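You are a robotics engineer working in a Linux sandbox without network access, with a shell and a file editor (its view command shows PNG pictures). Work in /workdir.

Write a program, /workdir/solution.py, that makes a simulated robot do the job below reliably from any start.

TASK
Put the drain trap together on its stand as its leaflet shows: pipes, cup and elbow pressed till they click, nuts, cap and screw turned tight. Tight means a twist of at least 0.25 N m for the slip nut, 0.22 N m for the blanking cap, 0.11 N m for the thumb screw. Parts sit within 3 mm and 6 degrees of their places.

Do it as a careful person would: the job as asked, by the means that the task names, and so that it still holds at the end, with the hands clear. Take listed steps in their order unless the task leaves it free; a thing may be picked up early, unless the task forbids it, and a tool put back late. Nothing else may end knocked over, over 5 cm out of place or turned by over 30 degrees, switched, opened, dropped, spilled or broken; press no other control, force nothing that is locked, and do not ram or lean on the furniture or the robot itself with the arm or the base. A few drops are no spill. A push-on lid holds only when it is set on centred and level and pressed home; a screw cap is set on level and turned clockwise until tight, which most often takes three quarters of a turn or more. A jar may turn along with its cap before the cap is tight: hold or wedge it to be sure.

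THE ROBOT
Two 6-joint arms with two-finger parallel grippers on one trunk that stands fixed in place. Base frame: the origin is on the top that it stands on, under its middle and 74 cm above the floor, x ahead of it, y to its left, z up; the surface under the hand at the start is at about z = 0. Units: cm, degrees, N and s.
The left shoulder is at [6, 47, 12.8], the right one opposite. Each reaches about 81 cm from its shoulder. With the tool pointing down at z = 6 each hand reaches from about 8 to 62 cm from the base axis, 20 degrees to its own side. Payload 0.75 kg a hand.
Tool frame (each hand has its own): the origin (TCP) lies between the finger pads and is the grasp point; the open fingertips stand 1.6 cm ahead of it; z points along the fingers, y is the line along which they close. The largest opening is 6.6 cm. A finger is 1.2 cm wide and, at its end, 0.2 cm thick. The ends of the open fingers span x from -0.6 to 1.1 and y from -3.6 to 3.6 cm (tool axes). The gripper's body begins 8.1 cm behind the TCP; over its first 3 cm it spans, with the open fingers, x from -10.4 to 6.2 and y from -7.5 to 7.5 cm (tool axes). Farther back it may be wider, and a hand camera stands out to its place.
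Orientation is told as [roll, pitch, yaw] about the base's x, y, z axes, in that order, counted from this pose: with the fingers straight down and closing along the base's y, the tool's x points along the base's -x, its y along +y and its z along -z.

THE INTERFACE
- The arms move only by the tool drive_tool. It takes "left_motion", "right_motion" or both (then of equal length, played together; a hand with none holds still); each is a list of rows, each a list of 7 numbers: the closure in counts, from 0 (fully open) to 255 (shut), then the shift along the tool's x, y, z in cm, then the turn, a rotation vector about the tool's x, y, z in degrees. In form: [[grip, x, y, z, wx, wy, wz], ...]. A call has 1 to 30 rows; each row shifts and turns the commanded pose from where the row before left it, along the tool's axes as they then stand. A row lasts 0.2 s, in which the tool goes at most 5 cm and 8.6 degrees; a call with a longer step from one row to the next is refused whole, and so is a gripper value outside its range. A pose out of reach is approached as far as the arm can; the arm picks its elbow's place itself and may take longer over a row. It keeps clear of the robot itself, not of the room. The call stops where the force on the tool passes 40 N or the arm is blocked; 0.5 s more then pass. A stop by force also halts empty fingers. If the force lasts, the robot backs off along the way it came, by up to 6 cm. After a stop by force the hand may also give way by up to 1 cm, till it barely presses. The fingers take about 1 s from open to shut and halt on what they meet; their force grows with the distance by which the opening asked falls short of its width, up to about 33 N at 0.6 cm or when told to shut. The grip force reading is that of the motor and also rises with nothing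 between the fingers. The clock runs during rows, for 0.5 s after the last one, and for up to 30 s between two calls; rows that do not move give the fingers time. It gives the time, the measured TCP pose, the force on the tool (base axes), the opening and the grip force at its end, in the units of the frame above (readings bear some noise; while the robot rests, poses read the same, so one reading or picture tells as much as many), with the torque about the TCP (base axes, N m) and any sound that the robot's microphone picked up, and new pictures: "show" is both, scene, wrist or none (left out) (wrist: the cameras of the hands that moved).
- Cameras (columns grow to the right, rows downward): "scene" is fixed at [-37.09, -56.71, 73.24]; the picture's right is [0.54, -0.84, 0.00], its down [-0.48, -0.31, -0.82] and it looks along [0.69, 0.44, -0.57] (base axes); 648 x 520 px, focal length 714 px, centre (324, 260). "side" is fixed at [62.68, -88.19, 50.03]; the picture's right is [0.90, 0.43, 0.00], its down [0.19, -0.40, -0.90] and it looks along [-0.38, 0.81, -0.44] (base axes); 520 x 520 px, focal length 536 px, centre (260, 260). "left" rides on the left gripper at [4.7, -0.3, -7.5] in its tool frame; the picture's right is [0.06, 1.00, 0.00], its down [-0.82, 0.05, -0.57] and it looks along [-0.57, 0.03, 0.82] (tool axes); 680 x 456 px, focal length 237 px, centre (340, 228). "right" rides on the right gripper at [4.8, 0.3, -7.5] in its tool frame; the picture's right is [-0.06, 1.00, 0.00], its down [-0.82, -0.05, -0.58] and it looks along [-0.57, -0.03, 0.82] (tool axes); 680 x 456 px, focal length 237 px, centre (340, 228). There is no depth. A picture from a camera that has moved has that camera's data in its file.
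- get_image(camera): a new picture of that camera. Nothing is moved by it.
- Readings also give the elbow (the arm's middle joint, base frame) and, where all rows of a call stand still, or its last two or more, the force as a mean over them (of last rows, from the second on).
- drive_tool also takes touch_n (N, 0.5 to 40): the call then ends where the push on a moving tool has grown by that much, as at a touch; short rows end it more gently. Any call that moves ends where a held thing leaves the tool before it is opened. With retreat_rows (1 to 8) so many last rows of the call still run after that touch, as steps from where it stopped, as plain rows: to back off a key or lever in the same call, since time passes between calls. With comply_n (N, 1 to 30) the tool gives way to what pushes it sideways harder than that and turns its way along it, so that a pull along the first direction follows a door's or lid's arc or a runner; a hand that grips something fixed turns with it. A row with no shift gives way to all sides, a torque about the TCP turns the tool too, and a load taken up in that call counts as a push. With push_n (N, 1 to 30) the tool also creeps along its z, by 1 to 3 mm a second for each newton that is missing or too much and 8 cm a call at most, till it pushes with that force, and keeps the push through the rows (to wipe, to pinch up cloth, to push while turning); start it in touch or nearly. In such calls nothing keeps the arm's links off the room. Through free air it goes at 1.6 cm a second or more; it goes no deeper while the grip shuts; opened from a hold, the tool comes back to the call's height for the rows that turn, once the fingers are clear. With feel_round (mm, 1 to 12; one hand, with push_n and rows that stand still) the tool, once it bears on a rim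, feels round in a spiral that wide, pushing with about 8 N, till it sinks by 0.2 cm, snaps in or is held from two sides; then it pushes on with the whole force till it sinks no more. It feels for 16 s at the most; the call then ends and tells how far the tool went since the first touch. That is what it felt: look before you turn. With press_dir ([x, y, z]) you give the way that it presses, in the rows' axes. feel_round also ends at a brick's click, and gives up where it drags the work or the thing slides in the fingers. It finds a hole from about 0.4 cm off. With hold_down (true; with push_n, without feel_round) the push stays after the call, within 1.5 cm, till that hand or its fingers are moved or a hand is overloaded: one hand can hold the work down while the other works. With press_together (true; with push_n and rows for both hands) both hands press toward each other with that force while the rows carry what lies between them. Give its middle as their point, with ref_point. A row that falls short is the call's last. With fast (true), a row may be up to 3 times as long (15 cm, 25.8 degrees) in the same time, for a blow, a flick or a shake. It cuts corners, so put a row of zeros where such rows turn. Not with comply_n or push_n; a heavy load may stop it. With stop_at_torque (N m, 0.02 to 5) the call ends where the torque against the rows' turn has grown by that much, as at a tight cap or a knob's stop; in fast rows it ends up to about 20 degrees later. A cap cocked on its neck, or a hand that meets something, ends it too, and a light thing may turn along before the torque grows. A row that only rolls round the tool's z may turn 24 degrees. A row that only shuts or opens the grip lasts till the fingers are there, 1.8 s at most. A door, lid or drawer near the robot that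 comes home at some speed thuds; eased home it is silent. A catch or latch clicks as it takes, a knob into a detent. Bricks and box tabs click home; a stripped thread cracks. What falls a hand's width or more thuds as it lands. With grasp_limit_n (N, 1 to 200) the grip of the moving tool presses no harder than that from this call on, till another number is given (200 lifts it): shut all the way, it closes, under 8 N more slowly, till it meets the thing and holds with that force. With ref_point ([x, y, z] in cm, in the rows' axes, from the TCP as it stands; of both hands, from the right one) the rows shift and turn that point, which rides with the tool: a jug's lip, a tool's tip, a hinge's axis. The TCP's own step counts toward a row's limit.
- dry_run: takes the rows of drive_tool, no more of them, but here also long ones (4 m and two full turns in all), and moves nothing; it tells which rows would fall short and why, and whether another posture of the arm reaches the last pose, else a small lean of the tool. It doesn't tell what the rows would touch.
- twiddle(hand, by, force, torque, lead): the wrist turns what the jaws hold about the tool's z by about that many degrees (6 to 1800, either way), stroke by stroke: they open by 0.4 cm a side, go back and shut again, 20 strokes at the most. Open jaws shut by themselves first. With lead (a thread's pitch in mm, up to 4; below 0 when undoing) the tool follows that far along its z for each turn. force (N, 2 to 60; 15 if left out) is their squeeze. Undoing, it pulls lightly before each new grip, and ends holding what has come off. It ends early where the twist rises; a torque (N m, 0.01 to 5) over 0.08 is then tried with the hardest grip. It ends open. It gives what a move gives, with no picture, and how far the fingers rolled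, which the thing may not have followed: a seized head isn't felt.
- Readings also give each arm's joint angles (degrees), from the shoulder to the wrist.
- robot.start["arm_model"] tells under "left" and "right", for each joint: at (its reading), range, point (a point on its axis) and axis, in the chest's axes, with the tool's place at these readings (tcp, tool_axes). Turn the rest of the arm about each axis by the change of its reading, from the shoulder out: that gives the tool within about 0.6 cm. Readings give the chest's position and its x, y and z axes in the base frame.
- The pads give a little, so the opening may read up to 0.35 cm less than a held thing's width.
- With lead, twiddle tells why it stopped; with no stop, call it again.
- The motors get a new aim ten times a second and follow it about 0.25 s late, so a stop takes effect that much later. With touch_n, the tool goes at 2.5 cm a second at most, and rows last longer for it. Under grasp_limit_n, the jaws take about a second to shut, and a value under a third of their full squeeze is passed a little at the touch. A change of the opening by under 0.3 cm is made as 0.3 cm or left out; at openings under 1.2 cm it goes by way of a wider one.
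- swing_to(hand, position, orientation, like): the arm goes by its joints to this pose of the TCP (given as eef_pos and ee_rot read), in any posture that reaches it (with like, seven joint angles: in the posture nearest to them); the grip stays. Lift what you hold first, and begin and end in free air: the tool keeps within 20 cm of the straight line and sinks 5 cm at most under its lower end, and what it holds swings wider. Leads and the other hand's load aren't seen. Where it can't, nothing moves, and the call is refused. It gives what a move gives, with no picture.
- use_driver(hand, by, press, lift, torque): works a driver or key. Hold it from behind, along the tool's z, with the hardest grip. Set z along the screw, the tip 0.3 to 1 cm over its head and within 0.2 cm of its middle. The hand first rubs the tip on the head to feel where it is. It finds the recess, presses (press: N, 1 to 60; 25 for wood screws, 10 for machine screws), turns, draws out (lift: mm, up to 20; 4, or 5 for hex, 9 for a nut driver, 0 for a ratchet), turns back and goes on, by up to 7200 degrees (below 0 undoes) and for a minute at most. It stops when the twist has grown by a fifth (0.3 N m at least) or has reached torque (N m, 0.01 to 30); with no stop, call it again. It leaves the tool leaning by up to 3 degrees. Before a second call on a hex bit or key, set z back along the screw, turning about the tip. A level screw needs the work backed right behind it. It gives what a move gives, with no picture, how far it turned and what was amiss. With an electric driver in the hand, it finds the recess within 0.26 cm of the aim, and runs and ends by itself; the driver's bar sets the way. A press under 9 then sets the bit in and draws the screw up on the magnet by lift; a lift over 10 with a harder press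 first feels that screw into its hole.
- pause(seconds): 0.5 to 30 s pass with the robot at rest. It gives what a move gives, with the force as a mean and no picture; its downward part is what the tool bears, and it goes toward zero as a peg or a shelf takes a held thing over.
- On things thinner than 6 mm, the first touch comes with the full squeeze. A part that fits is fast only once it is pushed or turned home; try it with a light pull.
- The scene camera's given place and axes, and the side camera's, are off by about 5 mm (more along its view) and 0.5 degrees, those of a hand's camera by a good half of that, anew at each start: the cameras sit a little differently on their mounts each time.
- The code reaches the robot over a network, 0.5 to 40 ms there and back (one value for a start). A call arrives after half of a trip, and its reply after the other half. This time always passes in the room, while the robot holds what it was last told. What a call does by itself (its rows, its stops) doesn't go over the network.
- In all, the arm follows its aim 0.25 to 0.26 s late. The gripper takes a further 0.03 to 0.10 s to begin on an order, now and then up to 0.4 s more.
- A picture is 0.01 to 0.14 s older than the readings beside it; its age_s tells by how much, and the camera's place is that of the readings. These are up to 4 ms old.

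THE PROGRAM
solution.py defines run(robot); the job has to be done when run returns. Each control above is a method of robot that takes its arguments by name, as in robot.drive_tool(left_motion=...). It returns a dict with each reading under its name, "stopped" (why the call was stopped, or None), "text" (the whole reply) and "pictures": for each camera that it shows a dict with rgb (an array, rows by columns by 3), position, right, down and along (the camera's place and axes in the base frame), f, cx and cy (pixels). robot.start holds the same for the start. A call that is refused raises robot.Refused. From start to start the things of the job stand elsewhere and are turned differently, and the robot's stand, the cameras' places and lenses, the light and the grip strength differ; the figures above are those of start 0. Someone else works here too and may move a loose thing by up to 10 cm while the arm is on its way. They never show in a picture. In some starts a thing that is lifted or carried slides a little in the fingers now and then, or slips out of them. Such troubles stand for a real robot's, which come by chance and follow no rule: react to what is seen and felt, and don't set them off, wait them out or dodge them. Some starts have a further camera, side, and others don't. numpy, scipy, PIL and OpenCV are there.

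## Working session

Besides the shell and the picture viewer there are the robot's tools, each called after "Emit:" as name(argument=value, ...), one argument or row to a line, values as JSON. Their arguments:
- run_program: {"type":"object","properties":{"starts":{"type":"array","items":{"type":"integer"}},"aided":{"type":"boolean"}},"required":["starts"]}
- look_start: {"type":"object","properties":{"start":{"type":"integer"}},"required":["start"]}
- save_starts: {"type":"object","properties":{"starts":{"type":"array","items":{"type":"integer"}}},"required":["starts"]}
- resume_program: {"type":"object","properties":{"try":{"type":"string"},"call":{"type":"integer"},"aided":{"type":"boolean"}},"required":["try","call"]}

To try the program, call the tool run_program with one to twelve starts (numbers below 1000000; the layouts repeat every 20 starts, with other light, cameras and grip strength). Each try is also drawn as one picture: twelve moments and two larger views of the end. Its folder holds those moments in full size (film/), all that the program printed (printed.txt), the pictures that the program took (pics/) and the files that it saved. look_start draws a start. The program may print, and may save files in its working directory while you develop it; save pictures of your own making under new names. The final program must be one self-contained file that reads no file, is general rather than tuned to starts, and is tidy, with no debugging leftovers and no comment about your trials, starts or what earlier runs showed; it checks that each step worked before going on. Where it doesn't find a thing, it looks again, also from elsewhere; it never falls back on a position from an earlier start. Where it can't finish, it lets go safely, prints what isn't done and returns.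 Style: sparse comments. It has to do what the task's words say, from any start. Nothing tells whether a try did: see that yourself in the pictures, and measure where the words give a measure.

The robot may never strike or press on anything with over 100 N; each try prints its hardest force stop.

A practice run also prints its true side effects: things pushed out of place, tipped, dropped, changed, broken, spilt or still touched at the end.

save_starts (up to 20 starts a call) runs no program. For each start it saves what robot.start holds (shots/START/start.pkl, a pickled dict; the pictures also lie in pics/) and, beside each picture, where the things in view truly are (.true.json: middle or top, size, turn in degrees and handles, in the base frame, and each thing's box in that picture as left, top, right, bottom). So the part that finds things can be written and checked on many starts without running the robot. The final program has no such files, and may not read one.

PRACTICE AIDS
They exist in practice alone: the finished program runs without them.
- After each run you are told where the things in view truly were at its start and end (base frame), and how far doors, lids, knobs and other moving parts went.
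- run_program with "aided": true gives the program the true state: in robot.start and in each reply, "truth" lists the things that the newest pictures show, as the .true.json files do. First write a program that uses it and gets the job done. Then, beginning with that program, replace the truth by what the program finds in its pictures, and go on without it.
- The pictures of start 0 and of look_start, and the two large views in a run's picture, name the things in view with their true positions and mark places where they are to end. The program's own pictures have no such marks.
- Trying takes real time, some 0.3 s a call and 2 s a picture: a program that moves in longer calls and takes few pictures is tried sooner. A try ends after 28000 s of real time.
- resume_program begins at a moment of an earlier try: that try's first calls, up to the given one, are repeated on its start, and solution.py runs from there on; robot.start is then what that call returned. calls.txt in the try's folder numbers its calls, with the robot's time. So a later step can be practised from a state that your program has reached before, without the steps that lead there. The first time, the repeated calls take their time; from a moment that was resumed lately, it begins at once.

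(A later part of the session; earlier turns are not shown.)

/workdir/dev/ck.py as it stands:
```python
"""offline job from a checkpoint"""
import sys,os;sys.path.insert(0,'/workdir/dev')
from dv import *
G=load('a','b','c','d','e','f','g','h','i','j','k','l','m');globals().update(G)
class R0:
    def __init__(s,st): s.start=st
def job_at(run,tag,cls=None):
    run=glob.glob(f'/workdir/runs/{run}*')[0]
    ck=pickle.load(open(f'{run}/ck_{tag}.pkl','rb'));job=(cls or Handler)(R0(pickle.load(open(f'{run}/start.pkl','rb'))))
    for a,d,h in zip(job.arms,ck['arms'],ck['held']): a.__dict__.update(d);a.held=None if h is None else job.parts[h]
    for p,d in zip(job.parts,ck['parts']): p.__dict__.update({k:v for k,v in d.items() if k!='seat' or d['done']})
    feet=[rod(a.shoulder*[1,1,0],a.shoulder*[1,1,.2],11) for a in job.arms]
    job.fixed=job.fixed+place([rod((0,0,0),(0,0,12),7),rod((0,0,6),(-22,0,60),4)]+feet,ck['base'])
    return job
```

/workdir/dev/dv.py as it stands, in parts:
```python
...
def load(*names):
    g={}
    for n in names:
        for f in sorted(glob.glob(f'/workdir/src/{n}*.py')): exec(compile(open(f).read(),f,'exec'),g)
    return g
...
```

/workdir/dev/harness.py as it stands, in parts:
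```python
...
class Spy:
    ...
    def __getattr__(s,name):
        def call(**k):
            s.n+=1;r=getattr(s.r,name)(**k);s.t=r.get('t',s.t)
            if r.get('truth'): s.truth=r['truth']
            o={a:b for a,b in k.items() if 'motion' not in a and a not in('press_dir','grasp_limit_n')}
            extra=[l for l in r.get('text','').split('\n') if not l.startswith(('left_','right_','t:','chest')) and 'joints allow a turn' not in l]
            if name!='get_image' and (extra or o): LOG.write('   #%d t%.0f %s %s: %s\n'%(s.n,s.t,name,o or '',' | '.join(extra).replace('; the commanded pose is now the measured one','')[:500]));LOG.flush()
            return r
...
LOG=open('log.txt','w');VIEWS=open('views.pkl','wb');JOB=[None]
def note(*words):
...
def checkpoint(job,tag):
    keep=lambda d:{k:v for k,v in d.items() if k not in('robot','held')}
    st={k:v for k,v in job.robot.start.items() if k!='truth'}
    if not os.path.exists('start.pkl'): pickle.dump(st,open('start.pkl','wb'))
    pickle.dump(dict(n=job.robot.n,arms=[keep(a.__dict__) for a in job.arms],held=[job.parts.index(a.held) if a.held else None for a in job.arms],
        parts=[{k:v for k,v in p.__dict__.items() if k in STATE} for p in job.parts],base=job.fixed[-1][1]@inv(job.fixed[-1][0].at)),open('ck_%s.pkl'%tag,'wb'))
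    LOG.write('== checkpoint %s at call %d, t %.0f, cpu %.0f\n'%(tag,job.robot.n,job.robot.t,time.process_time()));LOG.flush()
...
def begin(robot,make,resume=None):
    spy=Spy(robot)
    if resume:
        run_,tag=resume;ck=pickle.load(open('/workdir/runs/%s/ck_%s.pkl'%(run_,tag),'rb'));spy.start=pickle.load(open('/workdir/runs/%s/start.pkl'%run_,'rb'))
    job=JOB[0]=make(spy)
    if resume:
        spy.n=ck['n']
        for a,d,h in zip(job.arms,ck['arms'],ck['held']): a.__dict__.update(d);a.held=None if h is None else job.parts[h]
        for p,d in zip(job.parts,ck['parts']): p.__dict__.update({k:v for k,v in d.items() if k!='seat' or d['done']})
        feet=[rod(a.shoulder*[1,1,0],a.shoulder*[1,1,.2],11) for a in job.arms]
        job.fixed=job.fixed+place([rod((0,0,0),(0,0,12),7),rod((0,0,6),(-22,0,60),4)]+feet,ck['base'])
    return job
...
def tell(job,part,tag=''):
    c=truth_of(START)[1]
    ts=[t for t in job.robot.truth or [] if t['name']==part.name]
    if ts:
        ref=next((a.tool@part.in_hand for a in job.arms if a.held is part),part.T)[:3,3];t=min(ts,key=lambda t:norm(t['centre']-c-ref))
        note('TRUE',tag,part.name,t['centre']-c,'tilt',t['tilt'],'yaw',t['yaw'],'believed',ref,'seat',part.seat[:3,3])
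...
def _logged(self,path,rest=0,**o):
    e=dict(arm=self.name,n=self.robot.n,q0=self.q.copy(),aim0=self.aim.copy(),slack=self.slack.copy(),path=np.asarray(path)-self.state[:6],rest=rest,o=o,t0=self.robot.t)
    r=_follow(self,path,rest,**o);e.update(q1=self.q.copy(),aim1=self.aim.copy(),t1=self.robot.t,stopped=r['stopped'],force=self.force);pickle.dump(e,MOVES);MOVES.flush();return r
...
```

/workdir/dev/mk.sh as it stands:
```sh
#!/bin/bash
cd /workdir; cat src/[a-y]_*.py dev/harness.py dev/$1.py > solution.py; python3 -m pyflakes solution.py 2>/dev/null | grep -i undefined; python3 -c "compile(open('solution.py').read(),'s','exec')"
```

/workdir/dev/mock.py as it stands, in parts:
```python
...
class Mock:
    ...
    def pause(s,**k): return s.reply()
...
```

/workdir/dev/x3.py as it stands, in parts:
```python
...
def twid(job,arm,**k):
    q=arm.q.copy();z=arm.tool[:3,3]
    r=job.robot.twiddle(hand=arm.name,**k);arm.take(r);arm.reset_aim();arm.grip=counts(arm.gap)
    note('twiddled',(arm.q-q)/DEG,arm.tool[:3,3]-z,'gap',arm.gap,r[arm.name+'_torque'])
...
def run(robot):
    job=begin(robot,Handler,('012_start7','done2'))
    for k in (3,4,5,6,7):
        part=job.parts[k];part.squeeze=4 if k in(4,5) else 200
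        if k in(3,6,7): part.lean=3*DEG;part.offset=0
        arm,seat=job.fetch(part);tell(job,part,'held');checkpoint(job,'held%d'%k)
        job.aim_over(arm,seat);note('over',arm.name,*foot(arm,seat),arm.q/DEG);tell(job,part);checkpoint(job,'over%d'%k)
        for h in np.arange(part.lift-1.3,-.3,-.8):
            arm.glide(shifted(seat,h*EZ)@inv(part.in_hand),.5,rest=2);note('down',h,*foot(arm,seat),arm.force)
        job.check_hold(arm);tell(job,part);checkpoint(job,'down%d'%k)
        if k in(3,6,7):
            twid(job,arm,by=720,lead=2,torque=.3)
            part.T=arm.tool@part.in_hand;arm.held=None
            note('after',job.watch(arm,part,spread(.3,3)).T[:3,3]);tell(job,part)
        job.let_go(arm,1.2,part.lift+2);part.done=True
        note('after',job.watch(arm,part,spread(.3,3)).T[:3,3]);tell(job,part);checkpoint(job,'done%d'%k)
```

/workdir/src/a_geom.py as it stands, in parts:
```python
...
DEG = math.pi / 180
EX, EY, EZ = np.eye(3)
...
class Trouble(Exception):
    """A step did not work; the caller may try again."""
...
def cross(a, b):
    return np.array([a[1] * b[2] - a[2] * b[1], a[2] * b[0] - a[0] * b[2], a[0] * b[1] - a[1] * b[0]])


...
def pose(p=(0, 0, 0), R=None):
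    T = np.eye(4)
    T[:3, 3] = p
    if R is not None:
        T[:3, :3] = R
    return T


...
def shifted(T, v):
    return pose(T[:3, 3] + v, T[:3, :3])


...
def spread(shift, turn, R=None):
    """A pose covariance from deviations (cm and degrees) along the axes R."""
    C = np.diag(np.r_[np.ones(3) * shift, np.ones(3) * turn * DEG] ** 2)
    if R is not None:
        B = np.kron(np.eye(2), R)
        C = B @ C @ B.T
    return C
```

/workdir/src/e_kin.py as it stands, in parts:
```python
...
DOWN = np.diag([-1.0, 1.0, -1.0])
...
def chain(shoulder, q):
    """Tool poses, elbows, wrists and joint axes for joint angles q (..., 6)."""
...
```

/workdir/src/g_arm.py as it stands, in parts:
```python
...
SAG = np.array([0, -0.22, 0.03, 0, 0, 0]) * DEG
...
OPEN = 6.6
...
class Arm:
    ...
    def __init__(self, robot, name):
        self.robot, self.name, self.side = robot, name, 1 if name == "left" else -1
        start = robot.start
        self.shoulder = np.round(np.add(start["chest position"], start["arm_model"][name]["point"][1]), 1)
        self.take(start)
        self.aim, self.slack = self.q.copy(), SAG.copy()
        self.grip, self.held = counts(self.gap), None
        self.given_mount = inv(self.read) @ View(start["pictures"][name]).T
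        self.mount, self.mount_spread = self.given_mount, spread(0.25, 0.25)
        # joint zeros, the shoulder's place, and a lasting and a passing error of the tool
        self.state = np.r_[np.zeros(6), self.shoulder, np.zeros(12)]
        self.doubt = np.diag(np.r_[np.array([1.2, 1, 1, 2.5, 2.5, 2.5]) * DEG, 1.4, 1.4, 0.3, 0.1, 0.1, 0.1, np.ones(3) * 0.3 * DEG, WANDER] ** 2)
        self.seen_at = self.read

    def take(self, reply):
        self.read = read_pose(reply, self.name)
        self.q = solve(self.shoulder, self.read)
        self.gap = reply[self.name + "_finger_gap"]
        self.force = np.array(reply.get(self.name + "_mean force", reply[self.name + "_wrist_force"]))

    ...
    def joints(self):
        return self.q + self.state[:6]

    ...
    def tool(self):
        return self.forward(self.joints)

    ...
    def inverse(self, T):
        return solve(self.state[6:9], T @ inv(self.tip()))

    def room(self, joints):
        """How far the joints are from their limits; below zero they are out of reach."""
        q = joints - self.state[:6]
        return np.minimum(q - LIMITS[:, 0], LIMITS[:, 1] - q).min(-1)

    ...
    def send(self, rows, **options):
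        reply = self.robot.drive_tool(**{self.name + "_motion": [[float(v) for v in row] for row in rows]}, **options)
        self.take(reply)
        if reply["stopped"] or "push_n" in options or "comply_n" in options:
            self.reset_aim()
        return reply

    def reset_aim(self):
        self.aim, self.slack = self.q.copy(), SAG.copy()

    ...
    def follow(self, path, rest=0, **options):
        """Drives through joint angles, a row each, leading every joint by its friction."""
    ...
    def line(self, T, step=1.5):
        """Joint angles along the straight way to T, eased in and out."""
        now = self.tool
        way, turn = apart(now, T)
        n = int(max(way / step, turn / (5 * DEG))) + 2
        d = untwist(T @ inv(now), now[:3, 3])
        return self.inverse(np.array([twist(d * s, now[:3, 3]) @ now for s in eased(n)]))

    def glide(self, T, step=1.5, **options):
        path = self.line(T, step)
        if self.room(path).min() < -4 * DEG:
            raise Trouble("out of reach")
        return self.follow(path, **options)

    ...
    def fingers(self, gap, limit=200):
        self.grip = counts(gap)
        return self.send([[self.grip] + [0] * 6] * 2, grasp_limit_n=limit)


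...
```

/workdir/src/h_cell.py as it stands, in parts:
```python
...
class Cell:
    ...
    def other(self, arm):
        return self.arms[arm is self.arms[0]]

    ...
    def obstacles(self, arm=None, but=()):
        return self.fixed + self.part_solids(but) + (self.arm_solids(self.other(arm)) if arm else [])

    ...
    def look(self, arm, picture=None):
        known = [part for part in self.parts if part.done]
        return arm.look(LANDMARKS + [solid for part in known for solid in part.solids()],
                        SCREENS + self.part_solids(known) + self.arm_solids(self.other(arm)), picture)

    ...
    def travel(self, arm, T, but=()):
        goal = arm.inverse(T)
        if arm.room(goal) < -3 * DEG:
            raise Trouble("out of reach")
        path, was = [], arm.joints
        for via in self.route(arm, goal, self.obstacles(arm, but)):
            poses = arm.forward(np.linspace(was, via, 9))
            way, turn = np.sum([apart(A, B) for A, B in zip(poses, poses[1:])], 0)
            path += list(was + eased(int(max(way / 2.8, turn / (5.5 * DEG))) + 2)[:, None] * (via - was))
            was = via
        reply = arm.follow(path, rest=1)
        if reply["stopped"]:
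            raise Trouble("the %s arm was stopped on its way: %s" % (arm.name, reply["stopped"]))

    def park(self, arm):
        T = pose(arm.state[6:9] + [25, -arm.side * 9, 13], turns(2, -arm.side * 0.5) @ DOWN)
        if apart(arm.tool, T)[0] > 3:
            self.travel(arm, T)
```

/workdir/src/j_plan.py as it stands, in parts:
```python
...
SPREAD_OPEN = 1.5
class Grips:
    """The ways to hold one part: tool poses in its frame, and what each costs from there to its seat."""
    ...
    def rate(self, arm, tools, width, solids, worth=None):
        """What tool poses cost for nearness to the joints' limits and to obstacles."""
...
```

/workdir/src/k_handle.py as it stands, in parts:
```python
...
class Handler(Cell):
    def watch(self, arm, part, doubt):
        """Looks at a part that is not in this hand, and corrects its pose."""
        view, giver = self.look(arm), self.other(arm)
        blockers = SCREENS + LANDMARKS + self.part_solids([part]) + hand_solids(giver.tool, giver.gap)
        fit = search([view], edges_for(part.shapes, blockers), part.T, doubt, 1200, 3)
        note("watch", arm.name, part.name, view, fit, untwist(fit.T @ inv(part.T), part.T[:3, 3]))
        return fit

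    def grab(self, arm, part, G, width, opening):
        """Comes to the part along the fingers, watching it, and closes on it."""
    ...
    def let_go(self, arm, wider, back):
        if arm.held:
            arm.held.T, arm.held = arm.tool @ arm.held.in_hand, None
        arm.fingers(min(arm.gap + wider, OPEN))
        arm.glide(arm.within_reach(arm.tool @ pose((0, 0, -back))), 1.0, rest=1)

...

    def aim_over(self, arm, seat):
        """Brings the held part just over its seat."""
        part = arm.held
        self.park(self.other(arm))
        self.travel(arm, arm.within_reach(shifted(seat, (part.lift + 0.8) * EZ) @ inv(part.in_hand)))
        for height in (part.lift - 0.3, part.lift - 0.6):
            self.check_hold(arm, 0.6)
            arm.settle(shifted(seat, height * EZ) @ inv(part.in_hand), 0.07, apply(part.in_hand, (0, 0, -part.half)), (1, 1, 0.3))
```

```bash
cd /workdir/dev; cat > mv.py <<'E'
from ck import *
def moves(run):
    out=[]
    for fn in sorted(glob.glob(f'/workdir/runs/{run}*/moves.pkl')):
        f=open(fn,'rb')
        while True:
            try: out.append(dict(pickle.load(f),run=fn))
            except Exception: break
    return out
if __name__=='__main__':
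    for e in moves(sys.argv[1]):
        if int(sys.argv[2])<=e['n']<=int(sys.argv[3]):
            print(e['n'],e['arm'][0],'q',(e['q1']/DEG).round(0),'want',((e['path'][-1]-e['q0'])/DEG).round(2),'err',((e['q1']-e['path'][-1])/DEG).round(2),'lag',((e['aim1']-e['q1'])/DEG).round(2),e['force'].round(0))
E
python3 mv.py 013 144 153; echo; python3 mv.py 012_start7 72 84; echo;  python3 mv.py 012_start12 97 118
```

```text
144 l q [-39.  47.  66. -78.  65. 120.] want [-18.33  63.87 -36.36 -82.28 -30.67 109.97] err [-0.08  1.31 -0.85  0.41 -0.16 -0.74] lag [-0.36 -1.15  0.7  -0.37 -0.2   0.69] [-8.  8.  2.]
146 l q [-42.  50.  63. -79.  63. 118.] want [-2.79  1.95 -3.49 -1.67 -1.68 -0.17] err [ 0.01  0.81 -0.47  0.46 -0.11 -0.91] lag [-0.42 -1.05  0.71 -0.6  -0.17  0.79] [-8.  9.  1.]
148 l q [-44.  53.  58. -79.  61. 117.] want [-2.23  1.94 -3.84 -0.16 -1.81 -1.16] err [ 0.06  0.75 -0.51 -0.16  0.23 -0.35] lag [-0.48 -1.35  0.96 -0.19 -0.47  0.63] [-9.  9.  2.]
149 l q [-44.  52.  59. -79.  61. 118.] want [-0.06 -0.75  0.51  0.16 -0.23  0.35] err [-0.03  0.71 -0.11  0.17 -0.21  0.38] lag [-0.42 -3.49  1.5  -0.04 -0.13  0.46] [10. -9. -4.]
150 l q [-44.  52.  59. -79.  61. 117.] want [ 0.03 -0.71  0.11 -0.17  0.21 -0.38] err [-0.05  0.67  0.05 -0.1   0.41 -0.34] lag [-0.31 -3.77  1.39 -0.25 -0.1   0.61] [ 5. -6. -3.]
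151 l q [-44.  52.  59. -79.  61. 117.] want [ 0.05 -0.67 -0.05  0.1  -0.41  0.34] err [-0.03  0.47  0.02  0.38 -0.05 -0.27] lag [-0.18 -3.87  1.07 -0.28 -0.38  1.1 ] [ 2. -0. -4.]

72 r q [ 58.  32.  53.  -2.  97. 118.] want [-0.19 -1.21  3.06  0.16 -2.32 -0.03] err [ 0.09  0.42 -0.15  0.31 -0.01 -0.32] lag [-0.27 -1.78  0.48  0.02 -0.29 -0.12] [ 8. 13.  3.]
73 r q [ 58.  32.  53.  -2.  97. 118.] want [-0.09 -0.42  0.15 -0.31  0.01  0.32] err [-0.03  0.09  0.16 -0.09 -0.33 -0.08] lag [-0.19 -1.64  0.23 -0.11  0.08  0.18] [ 7. 12.  3.]
74 r q [ 58.  32.  53.  -2.  97. 118.] want [ 0.03 -0.09 -0.16  0.09  0.33  0.08] err [ 0.01  0.02 -0.16 -0.17  0.12  0.14] lag [-0.15 -1.61 -0.24  0.36  0.15  0.  ] [-0. -1. -5.]
75 r q [ 58.  32.  53.  -2.  97. 118.] want [-0.01 -0.02  0.16  0.17 -0.12 -0.14] err [-0.03 -0.06  0.14 -0.1  -0.39 -0.19] lag [-0.15 -1.54  0.25  0.39  0.04 -0.13] [ 8. 12.  3.]
77 r q [ 58.  32.  54.  -2.  97. 118.] want [ 0.15  0.09  0.38 -0.47  0.14  0.21] err [-0.05 -0.17  0.26 -0.02  0.22 -0.18] lag [ 0.07 -0.05  0.07 -0.05  0.17  0.34] [4. 5. 3.]
78 r q [ 58.  32.  53.  -2.  97. 118.] want [ 0.05  0.17 -0.26  0.02 -0.22  0.18] err [ 0.05 -0.06 -0.25 -0.08 -0.13 -0.11] lag [-0.01  0.3  -0.26  0.09 -0.13  0.35] [-5. -9. -3.]
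79 r q [ 58.  32.  53.  -2.  97. 119.] want [-0.05  0.06  0.25  0.08  0.13  0.11] err [ 0.09 -0.06 -0.22  0.17  0.3   0.36] lag [-0.21  0.33  0.54  0.17  0.06 -0.07] [-0. -0.  1.]
80 r q [ 58.  32.  53.  -3.  97. 118.] want [-0.09  0.06  0.22 -0.17 -0.3  -0.36] err [ 0.07 -0.03 -0.2  -0.25  0.33 -0.1 ] lag [-0.27  0.32  0.62  0.11 -0.67 -0.17] [-3. -5.  1.]
81 r q [ 58.  32.  55.  -2.  95. 118.] want [-0.07 -0.13  2.    0.24 -1.97  0.05] err [ 0.04  0.   -0.61  0.11  0.28 -0.1 ] lag [-0.27 -1.54  1.12  0.27 -0.77  0.1 ] [ 6. 10.  3.]
82 r q [ 58.  31.  57.  -2.  93. 118.] want [-0.04 -0.1   2.3  -0.11 -1.88  0.05] err [-0.01 -0.22 -0.2   0.07  0.03  0.16] lag [-0.24 -1.31  0.99 -0.14 -0.64  0.01] [5. 9. 3.]
83 r q [ 58.  31.  59.  -2.  91. 118.] want [ 0.01  0.19  1.79 -0.07 -1.58 -0.21] err [-0.01 -0.32  0.6  -0.03 -0.65 -0.2 ] lag [-0.21  0.73  0.28 -0.07  0.02 -0.11] [1. 2. 5.]

97 r q [ 50.  42.  60.   2.  78. -79.] want [-0.88 -0.18  5.66  2.2  -6.15 -1.57] err [-0.13  0.04  0.52  0.3  -0.41 -0.27] lag [ 0.09 -0.96 -0.34 -0.1   0.32  0.01] [ 9. 11.  0.]
99 r q [ 50.  43.  61.   1.  75. -78.] want [ 0.46  1.4   1.56 -1.29 -2.96  0.87] err [-0.08 -0.16 -0.29  0.27  0.02 -0.42] lag [ 0.34  0.78  0.24 -0.6   0.08  0.69] [2. 2. 2.]
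100 r q [ 50.  43.  61.   0.  75. -77.] want [ 0.08  0.16  0.29 -0.27 -0.02  0.42] err [ 0.03  0.1  -0.38 -0.1   0.11  0.28] lag [ 0.26  0.58  0.45 -0.36 -0.02  0.18] [ 0. -1.  2.]
101 r q [ 51.  43.  61.   1.  75. -78.] want [-0.03 -0.1   0.38  0.1  -0.11 -0.28] err [ 0.08  0.09 -0.26  0.13  0.06 -0.23] lag [ 0.11 -1.09  0.51 -0.15 -0.02  0.16] [ 8.  9. -0.]
102 r q [ 50.  43.  61.   1.  75. -78.] want [-0.08 -0.09  0.26 -0.13 -0.06  0.23] err [ 0.03  0.11  0.19  0.17 -0.21 -0.1 ] lag [ 0.03 -1.31  0.17 -0.64  0.22  0.54] [ 9. 12. -0.]
104 r q [ 50.  42.  57.   0.  82. -77.] want [ 0.   -2.27 -4.62 -0.    6.88  0.01] err [ 0.02  0.56 -0.17  0.    0.53  0.02] lag [ 0.03 -1.81 -0.27 -0.2   0.14  0.13] [-1. -1. -5.]
106 r q [ 41.  24.  86.  16.  57. 122.] want [ -9.21 -17.8   29.82  15.81 -25.49 199.06] err [ 0.02 -0.27  0.27  0.22 -0.28 -0.13] lag [ 0.01 -1.23  0.08 -0.36  0.15  0.61] [ 7.  6. -1.]
109 l q [ -42.   31.   95. -101.   44.   36.] want [ -22.22   49.83   -8.39 -100.2   -51.87   24.97] err [-0.33  0.09  0.35 -0.11 -0.24  0.07] lag [ 0.02 -0.12 -0.39  0.05 -0.36 -0.04] [-6.  6.  2.]
111 l q [ -44.   36.   88. -100.   42.   33.] want [-1.89  4.56 -7.    0.64 -1.56 -2.45] err [-0.25  0.04  0.01  0.36 -0.47 -0.56] lag [ 0.08 -0.12 -0.21  0.03 -0.02  0.16] [-6.  8.  2.]
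113 l q [-45.  40.  83. -99.  40.  32.] want [-1.65  3.4  -4.85 -0.28 -1.57 -0.92] err [ 0.01  0.33 -0.47  0.8   0.08 -0.79] lag [-0.06 -0.43  0.27 -0.97 -0.36  0.64] [-6.  8.  3.]
114 l q [ -45.   40.   83. -100.   40.   32.] want [-0.01 -0.33  0.47 -0.8  -0.08  0.79] err [-0.05  0.32 -0.4   0.45 -0.02 -0.44] lag [-0.01 -2.41  1.13 -0.98 -0.3   1.04] [ 6. -6. -3.]
115 l q [ -45.   39.   84. -101.   40.   33.] want [ 0.05 -0.32  0.4  -0.45  0.02  0.44] err [-0.06  0.27  0.2  -0.72 -0.12  0.58] lag [ 0.16 -2.5   0.71 -0.01 -0.1   0.22] [ 8. -8. -3.]
116 l q [ -45.   39.   84. -100.   40.   32.] want [ 0.06 -0.27 -0.2   0.72  0.12 -0.58] err [-0.01  0.24  0.05  0.54  0.03 -0.32] lag [ 0.2  -2.59  0.05 -0.54  0.21  0.45] [-1.  0. -4.]
```

```bash
cd /workdir/dev; cat > mv2.py <<'E'
from mv import *
E=moves('012')+moves('013')
def last_dir(e,j):
    p=np.r_[e['q0'][j],e['path'][:,j]];d=p[-1]-p
    k=np.flatnonzero(np.abs(d)>1.0*DEG)
    if not len(k): return 0
    k=k[-1];s=np.sign(d[k]);return s if (np.diff(p[k:])*s>-0.02*DEG).all() else 0
im=np.full((900,1400,3),255,np.uint8);cols={}
for j,(x0,y0) in ((1,(0,225)),(2,(0,675)),(4,(700,225)),(3,(700,675))):
    for v in range(-4,5): cv2.line(im,(x0,y0-v*55),(x0+690,y0-v*55),(200,200,200) if v else (0,0,0))
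    for e in E:
        s=last_dir(e,j)
        if not s or e['stopped']: continue
        sh=np.array([0,0,0.]);T,el,w,ax=chain(sh,e['q1'])
        com=T[:3,3]-12*T[:3,2]
        piv={1:sh,2:el,3:w,4:w}[j];lever=cross(com-piv,-EZ)@ax[j]
        lag=(e['aim1']-e['q1'])[j]/DEG
        c=cols.setdefault((e['run'].split('start')[1][:2],e['arm']),[(255,0,0),(0,160,0),(0,0,255),(200,0,200),(0,180,180),(0,0,0)][len(cols)%6])
        p=(int(x0+(lever*10 if j<3 else 350+lever*25)),int(y0-lag*55))
        cv2.drawMarker(im,p,c,cv2.MARKER_CROSS if s>0 else cv2.MARKER_DIAMOND,8)
print(cols);cv2.imwrite('/workdir/v/s.png',im)
E
python3 mv2.py
```

```text
{('0/', 'right'): (255, 0, 0), ('0/', 'left'): (0, 160, 0), ('12', 'right'): (0, 0, 255), ('12', 'left'): (200, 0, 200), ('7/', 'right'): (0, 180, 180), ('7/', 'left'): (0, 0, 0)}
```

View /workdir/v/s.png

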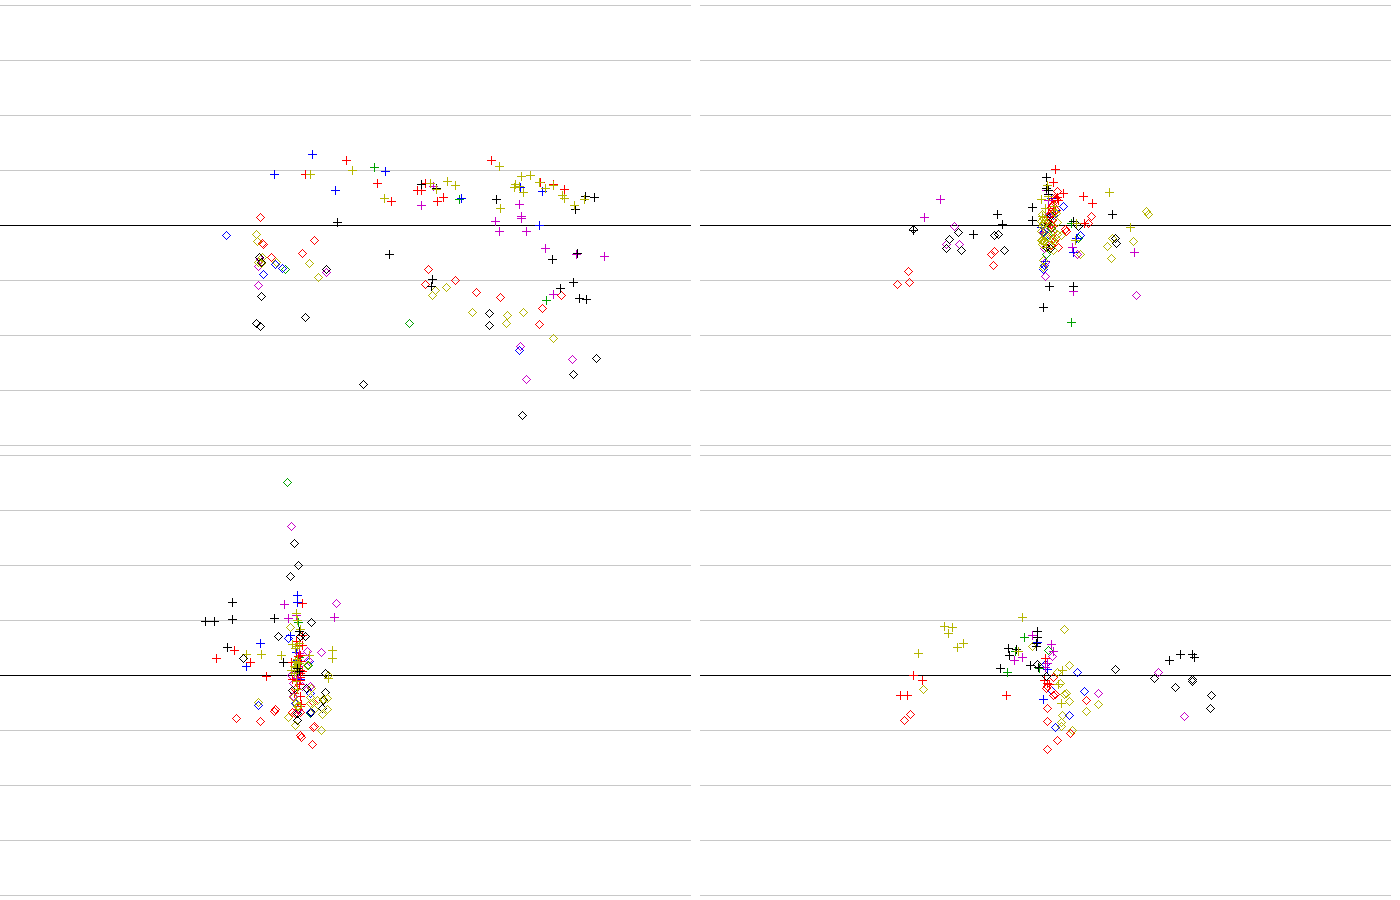

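```bash
cd /workdir; python3 - <<'E'
def sub(f,a,b):
    s=open(f).read();assert a in s,(f,a);open(f,'w').write(s.replace(a,b))
sub('src/g_arm.py',"""        self.aim, self.slack = self.q.copy(), SAG.copy()
        self.grip,""","""        self.reset_aim()
        self.grip,""")
sub('src/g_arm.py',"""        self.aim, self.slack = self.q.copy(), SAG.copy()

""","""        self.aim, self.slack, self.adrift = self.q.copy(), SAG.copy(), True

    def fix_aim(self):
        \"\"\"After a stop the commanded pose is known only roughly; a swing to it makes it exact again.\"\"\"
        if self.adrift:
            T = chain(self.shoulder, self.aim)[0]
            R = T[:3, :3] @ DOWN
            angles = math.atan2(R[2, 1], R[2, 2]), -math.asin(R[2, 0]), math.atan2(R[1, 0], R[0, 0])
            try:
                reply = self.robot.swing_to(hand=self.name, position=T[:3, 3].tolist(), orientation=[a / DEG for a in angles], like=self.angles)
            except self.robot.Refused:
                return
            self.take(reply)
            self.slack, self.adrift = SAG.copy(), bool(reply["stopped"])

""")
sub('src/g_arm.py',"""        self.gap = reply[self.name + "_finger_gap"]
""","""        self.gap, self.angles = reply[self.name + "_finger_gap"], list(reply[self.name + "_joint angles"])
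""")
sub('src/h_cell.py',"""        goal = arm.inverse(T)
        if arm.room(goal) < -3""","""        arm.fix_aim()
        goal = arm.inverse(T)
        if arm.room(goal) < -3""")
sub('dev/harness.py',"a not in('press_dir','grasp_limit_n')","a not in('press_dir','grasp_limit_n','position','orientation','like')")
sub('dev/harness.py',"s.n+=1;r=getattr(s.r,name)(**k);s.t=r.get('t',s.t)","""s.n+=1
            try: r=getattr(s.r,name)(**k)
            except s.Refused as e: LOG.write('   #%d %s REFUSED %s\\n'%(s.n,name,str(e)[:300]));raise
            s.t=r.get('t',s.t)""")
sub('dev/harness.py',"a.__dict__.update(d);","a.__dict__.update({'adrift':True,**d});")
sub('dev/harness.py',"rest=rest,o=o,","rest=rest,o=o,adrift=self.adrift,")
sub('src/k_handle.py',"""    def aim_over(""","""    def take_to_turn(self, part):
        \"\"\"Grips a part that sits on its thread with the tool along its axis.\"\"\"
        height, width, depth = part.holds[0]
        part.T = pose(np.r_[part.seat[:2, 3], part.T[2, 3]])
        grips, best = Grips(self, part), (np.inf,)
        G = grips.spun @ pose((0, 0, height + depth - part.half), DOWN)
        for arm in self.arms:
            cost = grips.rate(arm, part.T @ G, np.full(len(G), width + 1.2), self.obstacles(but=[part]))
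            swept = np.max([np.roll(np.minimum(cost, 9), k) for k in range(-6, 7)], 0) + cost
            if swept.min() < best[0]:
                best = swept.min(), arm, G[np.argmin(swept)]
        note("turner", *best[:1])
        if not np.isfinite(best[0]):
            raise Trouble("no hand reaches the %s to turn it" % part.name)
        self.park(self.other(best[1]))
        self.grab(best[1], part, best[2], width, min(width + SPREAD_OPEN, OPEN))
        return best[1]

    def aim_over(""")
sub('dev/x3.py',"        if k in(3,6,7): part.lean=3*DEG;part.offset=0\n","")
sub('dev/x3.py',"""            twid(job,arm,by=720,lead=2,torque=.3)
""","""            job.let_go(arm,1.2,part.lift+2)
            f=job.watch(arm,part,spread(.3,3));part.T=f.T;note('after',f.T[:3,3]);tell(job,part)
            arm=job.take_to_turn(part);checkpoint(job,'turn%d'%k)
            twid(job,arm,by=130,lead=2,torque=.3)
            job.look(arm);tell(job,part)
            twid(job,arm,by=1080,lead=2,torque=.3)
""")
E
grep -n "joint angles" dev/mock.py; dev/mk.sh x3
```

```text
(no output)
```

Emit:
resume_program(
  try="012_start7",
  call=132,
  aided=true,
)

```text
start 7: the program ran to its end; ended at 400 s after 66 calls; force stops 0; side effects: none; picture: runs/014_start7/film.png
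truly, at the start (base frame, cm): pipe seal middle [28.8, 22.5, 2.1], turned -90.0 degrees; pipe seal middle [28.8, -33.5, 2.1], turned -90.0 degrees; branch washer middle [28.8, -25.5, 2.0], turned -90.0 degrees; waste gasket middle [28.8, 14.5, 2.0], turned -90.0 degrees; waste flange middle [43.3, -4.4, 1.7], turned -171.0 degrees; strainer dome middle [44.8, -18.3, 2.8], turned 19.0 degrees; long pipe middle [53.3, 6.4, 2.4], turned -180.0 degrees; short pipe middle [43.8, 4.1, 2.4], turned 128.0 degrees; slip nut middle [33.2, 31.7, 1.0], turned -68.0 degrees; slip nut middle [42.3, -34.3, 1.9], turned 93.0 degrees; outlet elbow middle [53.8, -34.3, 1.7], turned -81.0 degrees; blanking cap middle [53.2, -25.6, 1.0], turned -178.0 degrees; waste cup middle [48.1, 19.3, 3.0], turned -54.0 degrees; thumb screw middle [53.0, -10.6, 0.9], turned 35.0 degrees; trap stand middle [32.3, -5.5, 5.9], turned -90.0 degrees; trap parts board middle [37.3, -5.5, 1.1], turned -90.0 degrees
truly, at the end (base frame, cm): pipe seal middle [28.8, 22.5, 2.1], turned -90.0 degrees; pipe seal middle [28.8, -33.5, 2.1], turned -90.0 degrees; branch washer middle [32.4, 3.0, 9.6], turned 16.0 degrees; waste gasket middle [28.8, 14.5, 2.0], turned -90.0 degrees; waste flange middle [43.3, -4.4, 1.7], turned -171.0 degrees; strainer dome middle [44.8, -18.3, 2.8], turned 19.0 degrees; long pipe middle [32.4, -4.4, 13.1], turned -73.0 degrees; short pipe middle [32.4, -12.9, 12.0], turned -105.0 degrees; slip nut middle [33.2, 31.7, 1.0], turned -68.0 degrees; slip nut middle [42.3, -34.3, 1.9], turned 93.0 degrees; outlet elbow middle [53.8, -34.3, 1.7], turned -81.0 degrees; blanking cap middle [32.4, 3.1, 10.0], turned -108.0 degrees; waste cup middle [48.1, 19.3, 3.0], turned -54.0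 degrees; thumb screw middle [53.0, -10.6, 0.9], turned 35.0 degrees; trap parts board middle [37.3, -5.5, 1.1], turned -90.0 degrees; trap stand middle [32.4, -5.4, 5.9], turned -90.0 degrees
<run_path>.Trouble: the pipe seal is not where it was
```

```bash
cd /workdir; cat runs/014_start7/log.txt | cut -c1-420 | head -70; python3 dev/sv.py 014 "blanking cap,seal" 1.5 80
```

```text
   #133 t217 swing_to {'hand': 'right'}: 
#135 watch right blanking cap sure 0.00 score 0.53 n120 [ 0.08 -0.    0.13] [-1.9  1.4 -0.1]
#137 watch right blanking cap sure 0.00 score 0.48 n141 [-0.    0.03  0.02] [0.5 0.3 0. ]
#141 grab 0.13 3.37 3.56 F 0.0 33.3
#143 hold right blanking cap sure 0.00 score 0.44 n89 [ 0.   -0.01  0.12] [-0.5  0.8  0.1]
#143 TRUE held blanking cap [ 20.8 -20.3   4.8] tilt 1 yaw -178.00 believed [ 20.92 -20.18   4.92] seat [0.   8.59 9.52]
== checkpoint held3 at call 143, t 228, cpu 1
#146 hold right blanking cap sure 0.46 score 0.52 n88 [-0.01  0.01  0.02] [-0.2 -0.1  0. ]
#151 hold right blanking cap sure 0.51 score 0.59 n88 [ 0.03 -0.   -0.03] [ 0.   0.5 -0. ]
#155 over right [-0.05 -0.22  1.76] 0.50 [60.44 45.89 39.89] [  158.6  5272.1 -3408.7]
#155 TRUE  blanking cap [ 0.1  8.3 11.2] tilt 1 yaw -68.00 believed [-0.05  8.37 11.28] seat [0.   8.59 9.52]
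== checkpoint over3 at call 155, t 244, cpu 1
#156 down 1.30 [0.01 0.03 1.73] 0.10 [1.09 1.78 2.53]
#157 down 0.50 [-0.08  0.01  0.86] 0.20 [ 8.3  13.37  5.63]
#158 hold right blanking cap sure 0.56 score 0.62 n87 [-0.07  0.    0.02] [-0.1  0.   0. ]
#158 TRUE  blanking cap [ 0.1  8.6 10.3] tilt 0 yaw -66.00 believed [-0.04  8.66 10.37] seat [0.   8.59 9.52]
== checkpoint down3 at call 158, t 248, cpu 1
#161 watch right blanking cap sure 0.50 score 0.58 n122 [ 0.12 -0.06 -0.03] [ 0.1 -0.4 -0. ]
#161 after [ 0.08  8.6  10.34]
#161 TRUE  blanking cap [ 0.1  8.6 10.3] tilt 0 yaw -66.00 believed [ 0.08  8.6  10.34] seat [0.   8.59 9.52]
#161 turner 0.73
   #163 t257 swing_to {'hand': 'left'}: 
#165 watch left blanking cap sure 0.58 score 0.60 n123 [ 0.01  0.02 -0.01] [-0.8  1.4 -0. ]
#167 watch left blanking cap sure 0.50 score 0.65 n140 [-0.02  0.01 -0.08] [ 0.8 -0.1 -0. ]
#172 grab 0.23 3.37 3.56 F 32.9 0.1
== checkpoint turn3 at call 172, t 268, cpu 1
   #173 t303 twiddle {'hand': 'left', 'by': 130, 'lead': 2, 'torque': 0.3}: heard: pop | stopped: the force on the tool changed by as much as was asked | fingers rolled: 100.0 | strokes: 2
#173 twiddled [-0.09 -0.6  -0.48] [  27.3   33.2 5751.8] [-0.07  0.17  0.79] gap 6.60 [-0.22, -0.08, -0.01]
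#174 TRUE  blanking cap [ 0.1  8.6 10.3] tilt 0 yaw -165.00 believed [ 0.12  8.71 11.2 ] seat [0.   8.59 9.52]
   #175 t358 twiddle {'hand': 'left', 'by': 1080, 'lead': 2, 'torque': 0.3}: fingers rolled: 300.0 | strokes: 4 | stopped: the grip shut on nothing
#175 twiddled [-0.26 -0.14 -0.99] [    5.9    76.2 -3513.6] [-0.15 -0.12  0.65] gap 1.89 [-0.07, 0.0, 0.03]
#176 watch left blanking cap sure 0.61 score 0.51 n91 [ 0.16  0.03 -1.11] [-1.9  0.6  0. ]
#176 after [ 0.13  8.64 10.74]
#176 TRUE  blanking cap [ 0.1  8.6 10. ] tilt 0 yaw -108.00 believed [-0.03  8.6  11.85] seat [0.   8.59 9.52]
#179 watch left blanking cap sure 0.53 score 0.64 n111 [ 0.07  0.   -1.52] [-0.3 -1.3  0. ]
#179 after [ 0.04  8.61 10.33]
#179 TRUE  blanking cap [ 0.1  8.6 10. ] tilt 0 yaw -108.00 believed [-0.03  8.6  11.85] seat [0.   8.59 9.52]
== checkpoint done3 at call 179, t 362, cpu 2
   #180 t363 swing_to {'hand': 'left'}: 
#182 watch left pipe seal sure 0.00 score 0.72 n161 [ 0.03 -0.05 -0.06] [ 2.5 -1.2 -0. ]
#184 watch left pipe seal sure 0.00 score 0.69 n178 [-0.04 -0.01 -0.03] [-0.6 -0.4 -0. ]
#187 grab 0.11 4.22 4.08 F 3.5 0.0
   #188 t374 drive_tool : stopped in row 5 (left hand): the held thing left the tool
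#189 hold left pipe seal sure 0.00 score 0.11 n70 [-0.42 -0.   -0.26] [ 0.2  2.  -0.1]
   #190 t375 swing_to {'hand': 'left'}: 
#194 hold left pipe seal sure 0.42 score 0.07 n76 [0.27 0.   0.07] [ 0.1 -3.8 -0. ]
#196 watch right pipe seal sure 0.50 score 0.25 n100 [-1.22 -0.7   0.11] [1.7 1.  1.4]
#198 watch right pipe seal sure 0.44 score 0.16 n120 [-0.17 -0.19 -0.07] [-0.2 -0.2  0.2]
Traceback (most recent call last):
  File "solution.py", line 1381, in run
    try: f(robot)
         ~^^^^^^^
  File "solution.py", line 1397, in run
    arm,seat=job.fetch(part);tell(job,part,'held');checkpoint(job,'held%d'%k)
             ~~~~~~~~~^^^^^^
  File "solution.py", line 1255, in fetch
    arm = self.hand_over(grips, arm)
  File "solution.py", line 1233, in hand_over
    self.grab(taker, part, G, width, min(width + SPREAD_OPEN, OPEN))
    ~~~~~~~~~^^^^^^^^^^^^^^^^^^^^^^^^^^^^^^^^^^^^^^^^^^^^^^^^^^^^^^^
  File "solution.py", line 1193, in grab
    raise Trouble("the %s is not where it was" % part.name)
<run_path>.Trouble: the pipe seal is not where it was
```

View /workdir/v/s.png

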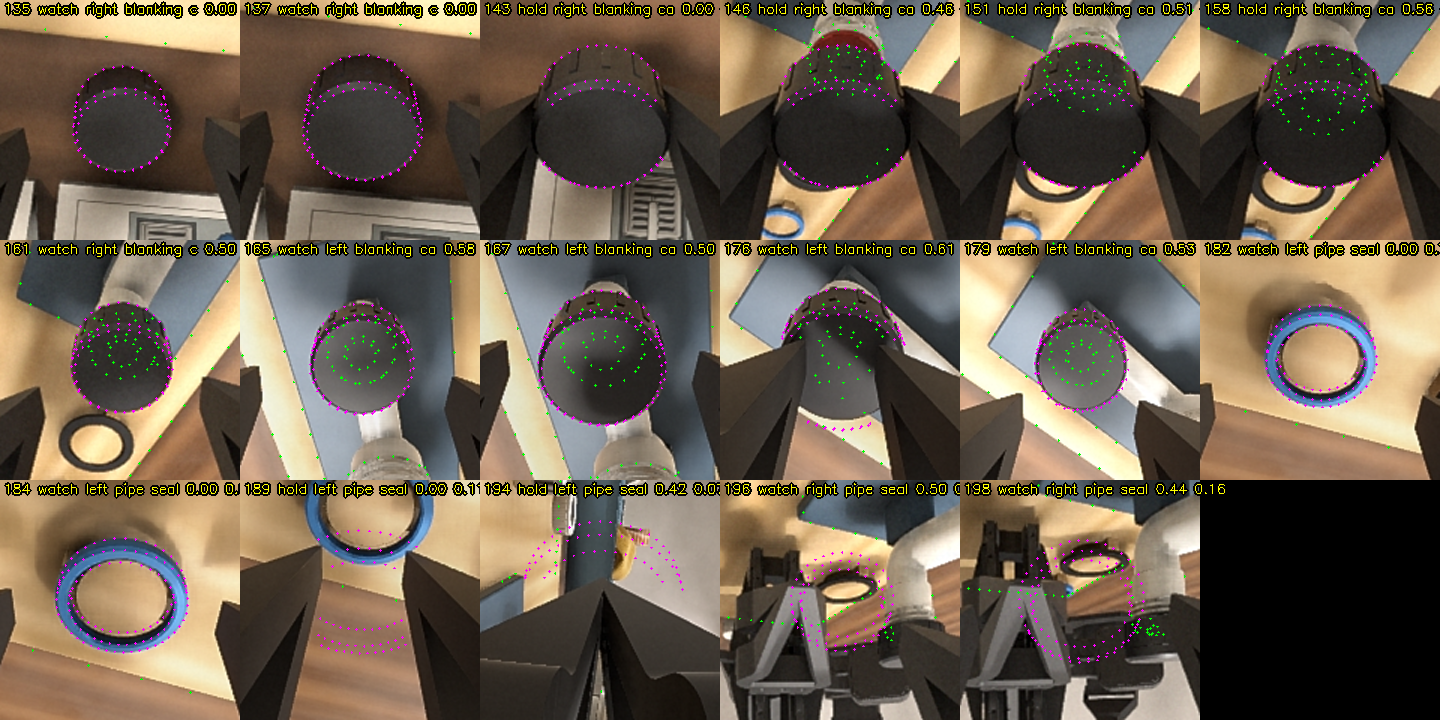

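```bash
cd /workdir; cat > dev/x4.py <<'E'

@guarded
def run(robot):
    job=begin(robot,Handler,('014_start7','turn3'))
    arm=job.arms[0];part=job.parts[3]
    def log(r,tag):
        job.look(arm);t=next(t for t in job.robot.truth if t['name']==part.name);s=[t for t in job.robot.truth if t['name']=='trap stand']
        note(tag,'j6',arm.q[5]/DEG,'tool',arm.tool[:3,3],'F',arm.force,'Tq',r[arm.name+'_torque'],'true',t['centre'],t['yaw'],t['tilt'],s and (s[0]['centre'],s[0]['yaw']))
    roll=lambda a,n,**o: arm.send([[arm.grip,0,0,0,0,0,a]]*n+[[arm.grip]+[0]*6]*2,**o)
    arm.fingers(arm.gap+1);q=arm.joints.copy();q[5]-=90*DEG
    log(arm.follow(np.linspace(arm.joints,q,16)[1:],rest=1),'back')
    for stroke in range(5):
        log(arm.fingers(0),'shut')
        log(arm.glide(shifted(arm.tool,-.6*EZ),.5,rest=2),'press')
        for i in range(4):
            r=roll(15,3,stop_at_torque=.3);arm.aim[5]+=0 if r['stopped'] else 45*DEG;log(r,'roll')
            if r['stopped']: break
        if r['stopped']:
            log(job.robot.pause(seconds=1),'pause')
            for tq in(.3,.45):
                r=roll(5,8,stop_at_torque=tq);log(r,'again')
            break
        z=arm.tool[2,3];q=arm.joints.copy();q[5]-=180*DEG
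        arm.follow([arm.joints-[0,.002,0,0,0,0]]);arm.fingers(arm.gap+1)
        log(arm.follow(np.linspace(arm.joints,q,24)[1:],rest=1),'back')
        f=job.watch(arm,part,spread(.3,2))
E
dev/mk.sh x4
```

```text
(no output)
```

Emit:
resume_program(
  try="014_start7",
  call=172,
  aided=true,
)

```text
start 7: the program ran to its end; ended at 350 s after 89 calls; force stops 0; side effects: tp cap is still touched; tp tail is still touched; picture: runs/015_start7/film.png
truly, at the start (base frame, cm): pipe seal middle [28.8, 22.5, 2.1], turned -90.0 degrees; pipe seal middle [28.8, -33.5, 2.1], turned -90.0 degrees; branch washer middle [28.8, -25.5, 2.0], turned -90.0 degrees; waste gasket middle [28.8, 14.5, 2.0], turned -90.0 degrees; waste flange middle [43.3, -4.4, 1.7], turned -171.0 degrees; strainer dome middle [44.8, -18.3, 2.8], turned 19.0 degrees; long pipe middle [53.3, 6.4, 2.4], turned -180.0 degrees; short pipe middle [43.8, 4.1, 2.4], turned 128.0 degrees; slip nut middle [33.2, 31.7, 1.0], turned -68.0 degrees; slip nut middle [42.3, -34.3, 1.9], turned 93.0 degrees; outlet elbow middle [53.8, -34.3, 1.7], turned -81.0 degrees; blanking cap middle [53.2, -25.6, 1.0], turned -178.0 degrees; waste cup middle [48.1, 19.3, 3.0], turned -54.0 degrees; thumb screw middle [53.0, -10.6, 0.9], turned 35.0 degrees; trap stand middle [32.3, -5.5, 5.9], turned -90.0 degrees; trap parts board middle [37.3, -5.5, 1.1], turned -90.0 degrees
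truly, at the end (base frame, cm): pipe seal middle [28.8, 22.5, 2.1], turned -90.0 degrees; pipe seal middle [28.8, -33.5, 2.1], turned -90.0 degrees; branch washer middle [32.0, 3.1, 9.6], turned 18.0 degrees; waste gasket middle [28.8, 14.5, 2.0], turned -90.0 degrees; waste flange middle [43.3, -4.4, 1.7], turned -171.0 degrees; strainer dome middle [44.8, -18.3, 2.8], turned 19.0 degrees; long pipe middle [32.0, -4.5, 13.2], turned -72.0 degrees; short pipe middle [32.4, -12.9, 12.0], turned -104.0 degrees; slip nut middle [33.2, 31.7, 1.0], turned -68.0 degrees; slip nut middle [42.3, -34.3, 1.9], turned 93.0 degrees; outlet elbow middle [53.8, -34.3, 1.7], turned -81.0 degrees; blanking cap middle [32.0, 3.1, 9.6], turned 131.0 degrees; waste cup middle [48.1, 19.3, 3.0], turned -54.0 degrees; thumb screw middle [53.0, -10.6, 0.9], turned 35.0 degrees; trap stand middle [32.2, -5.4, 5.9], turned -89.0 degrees; trap parts board middle [37.3, -5.5, 1.1], turned -90.0 degrees
```

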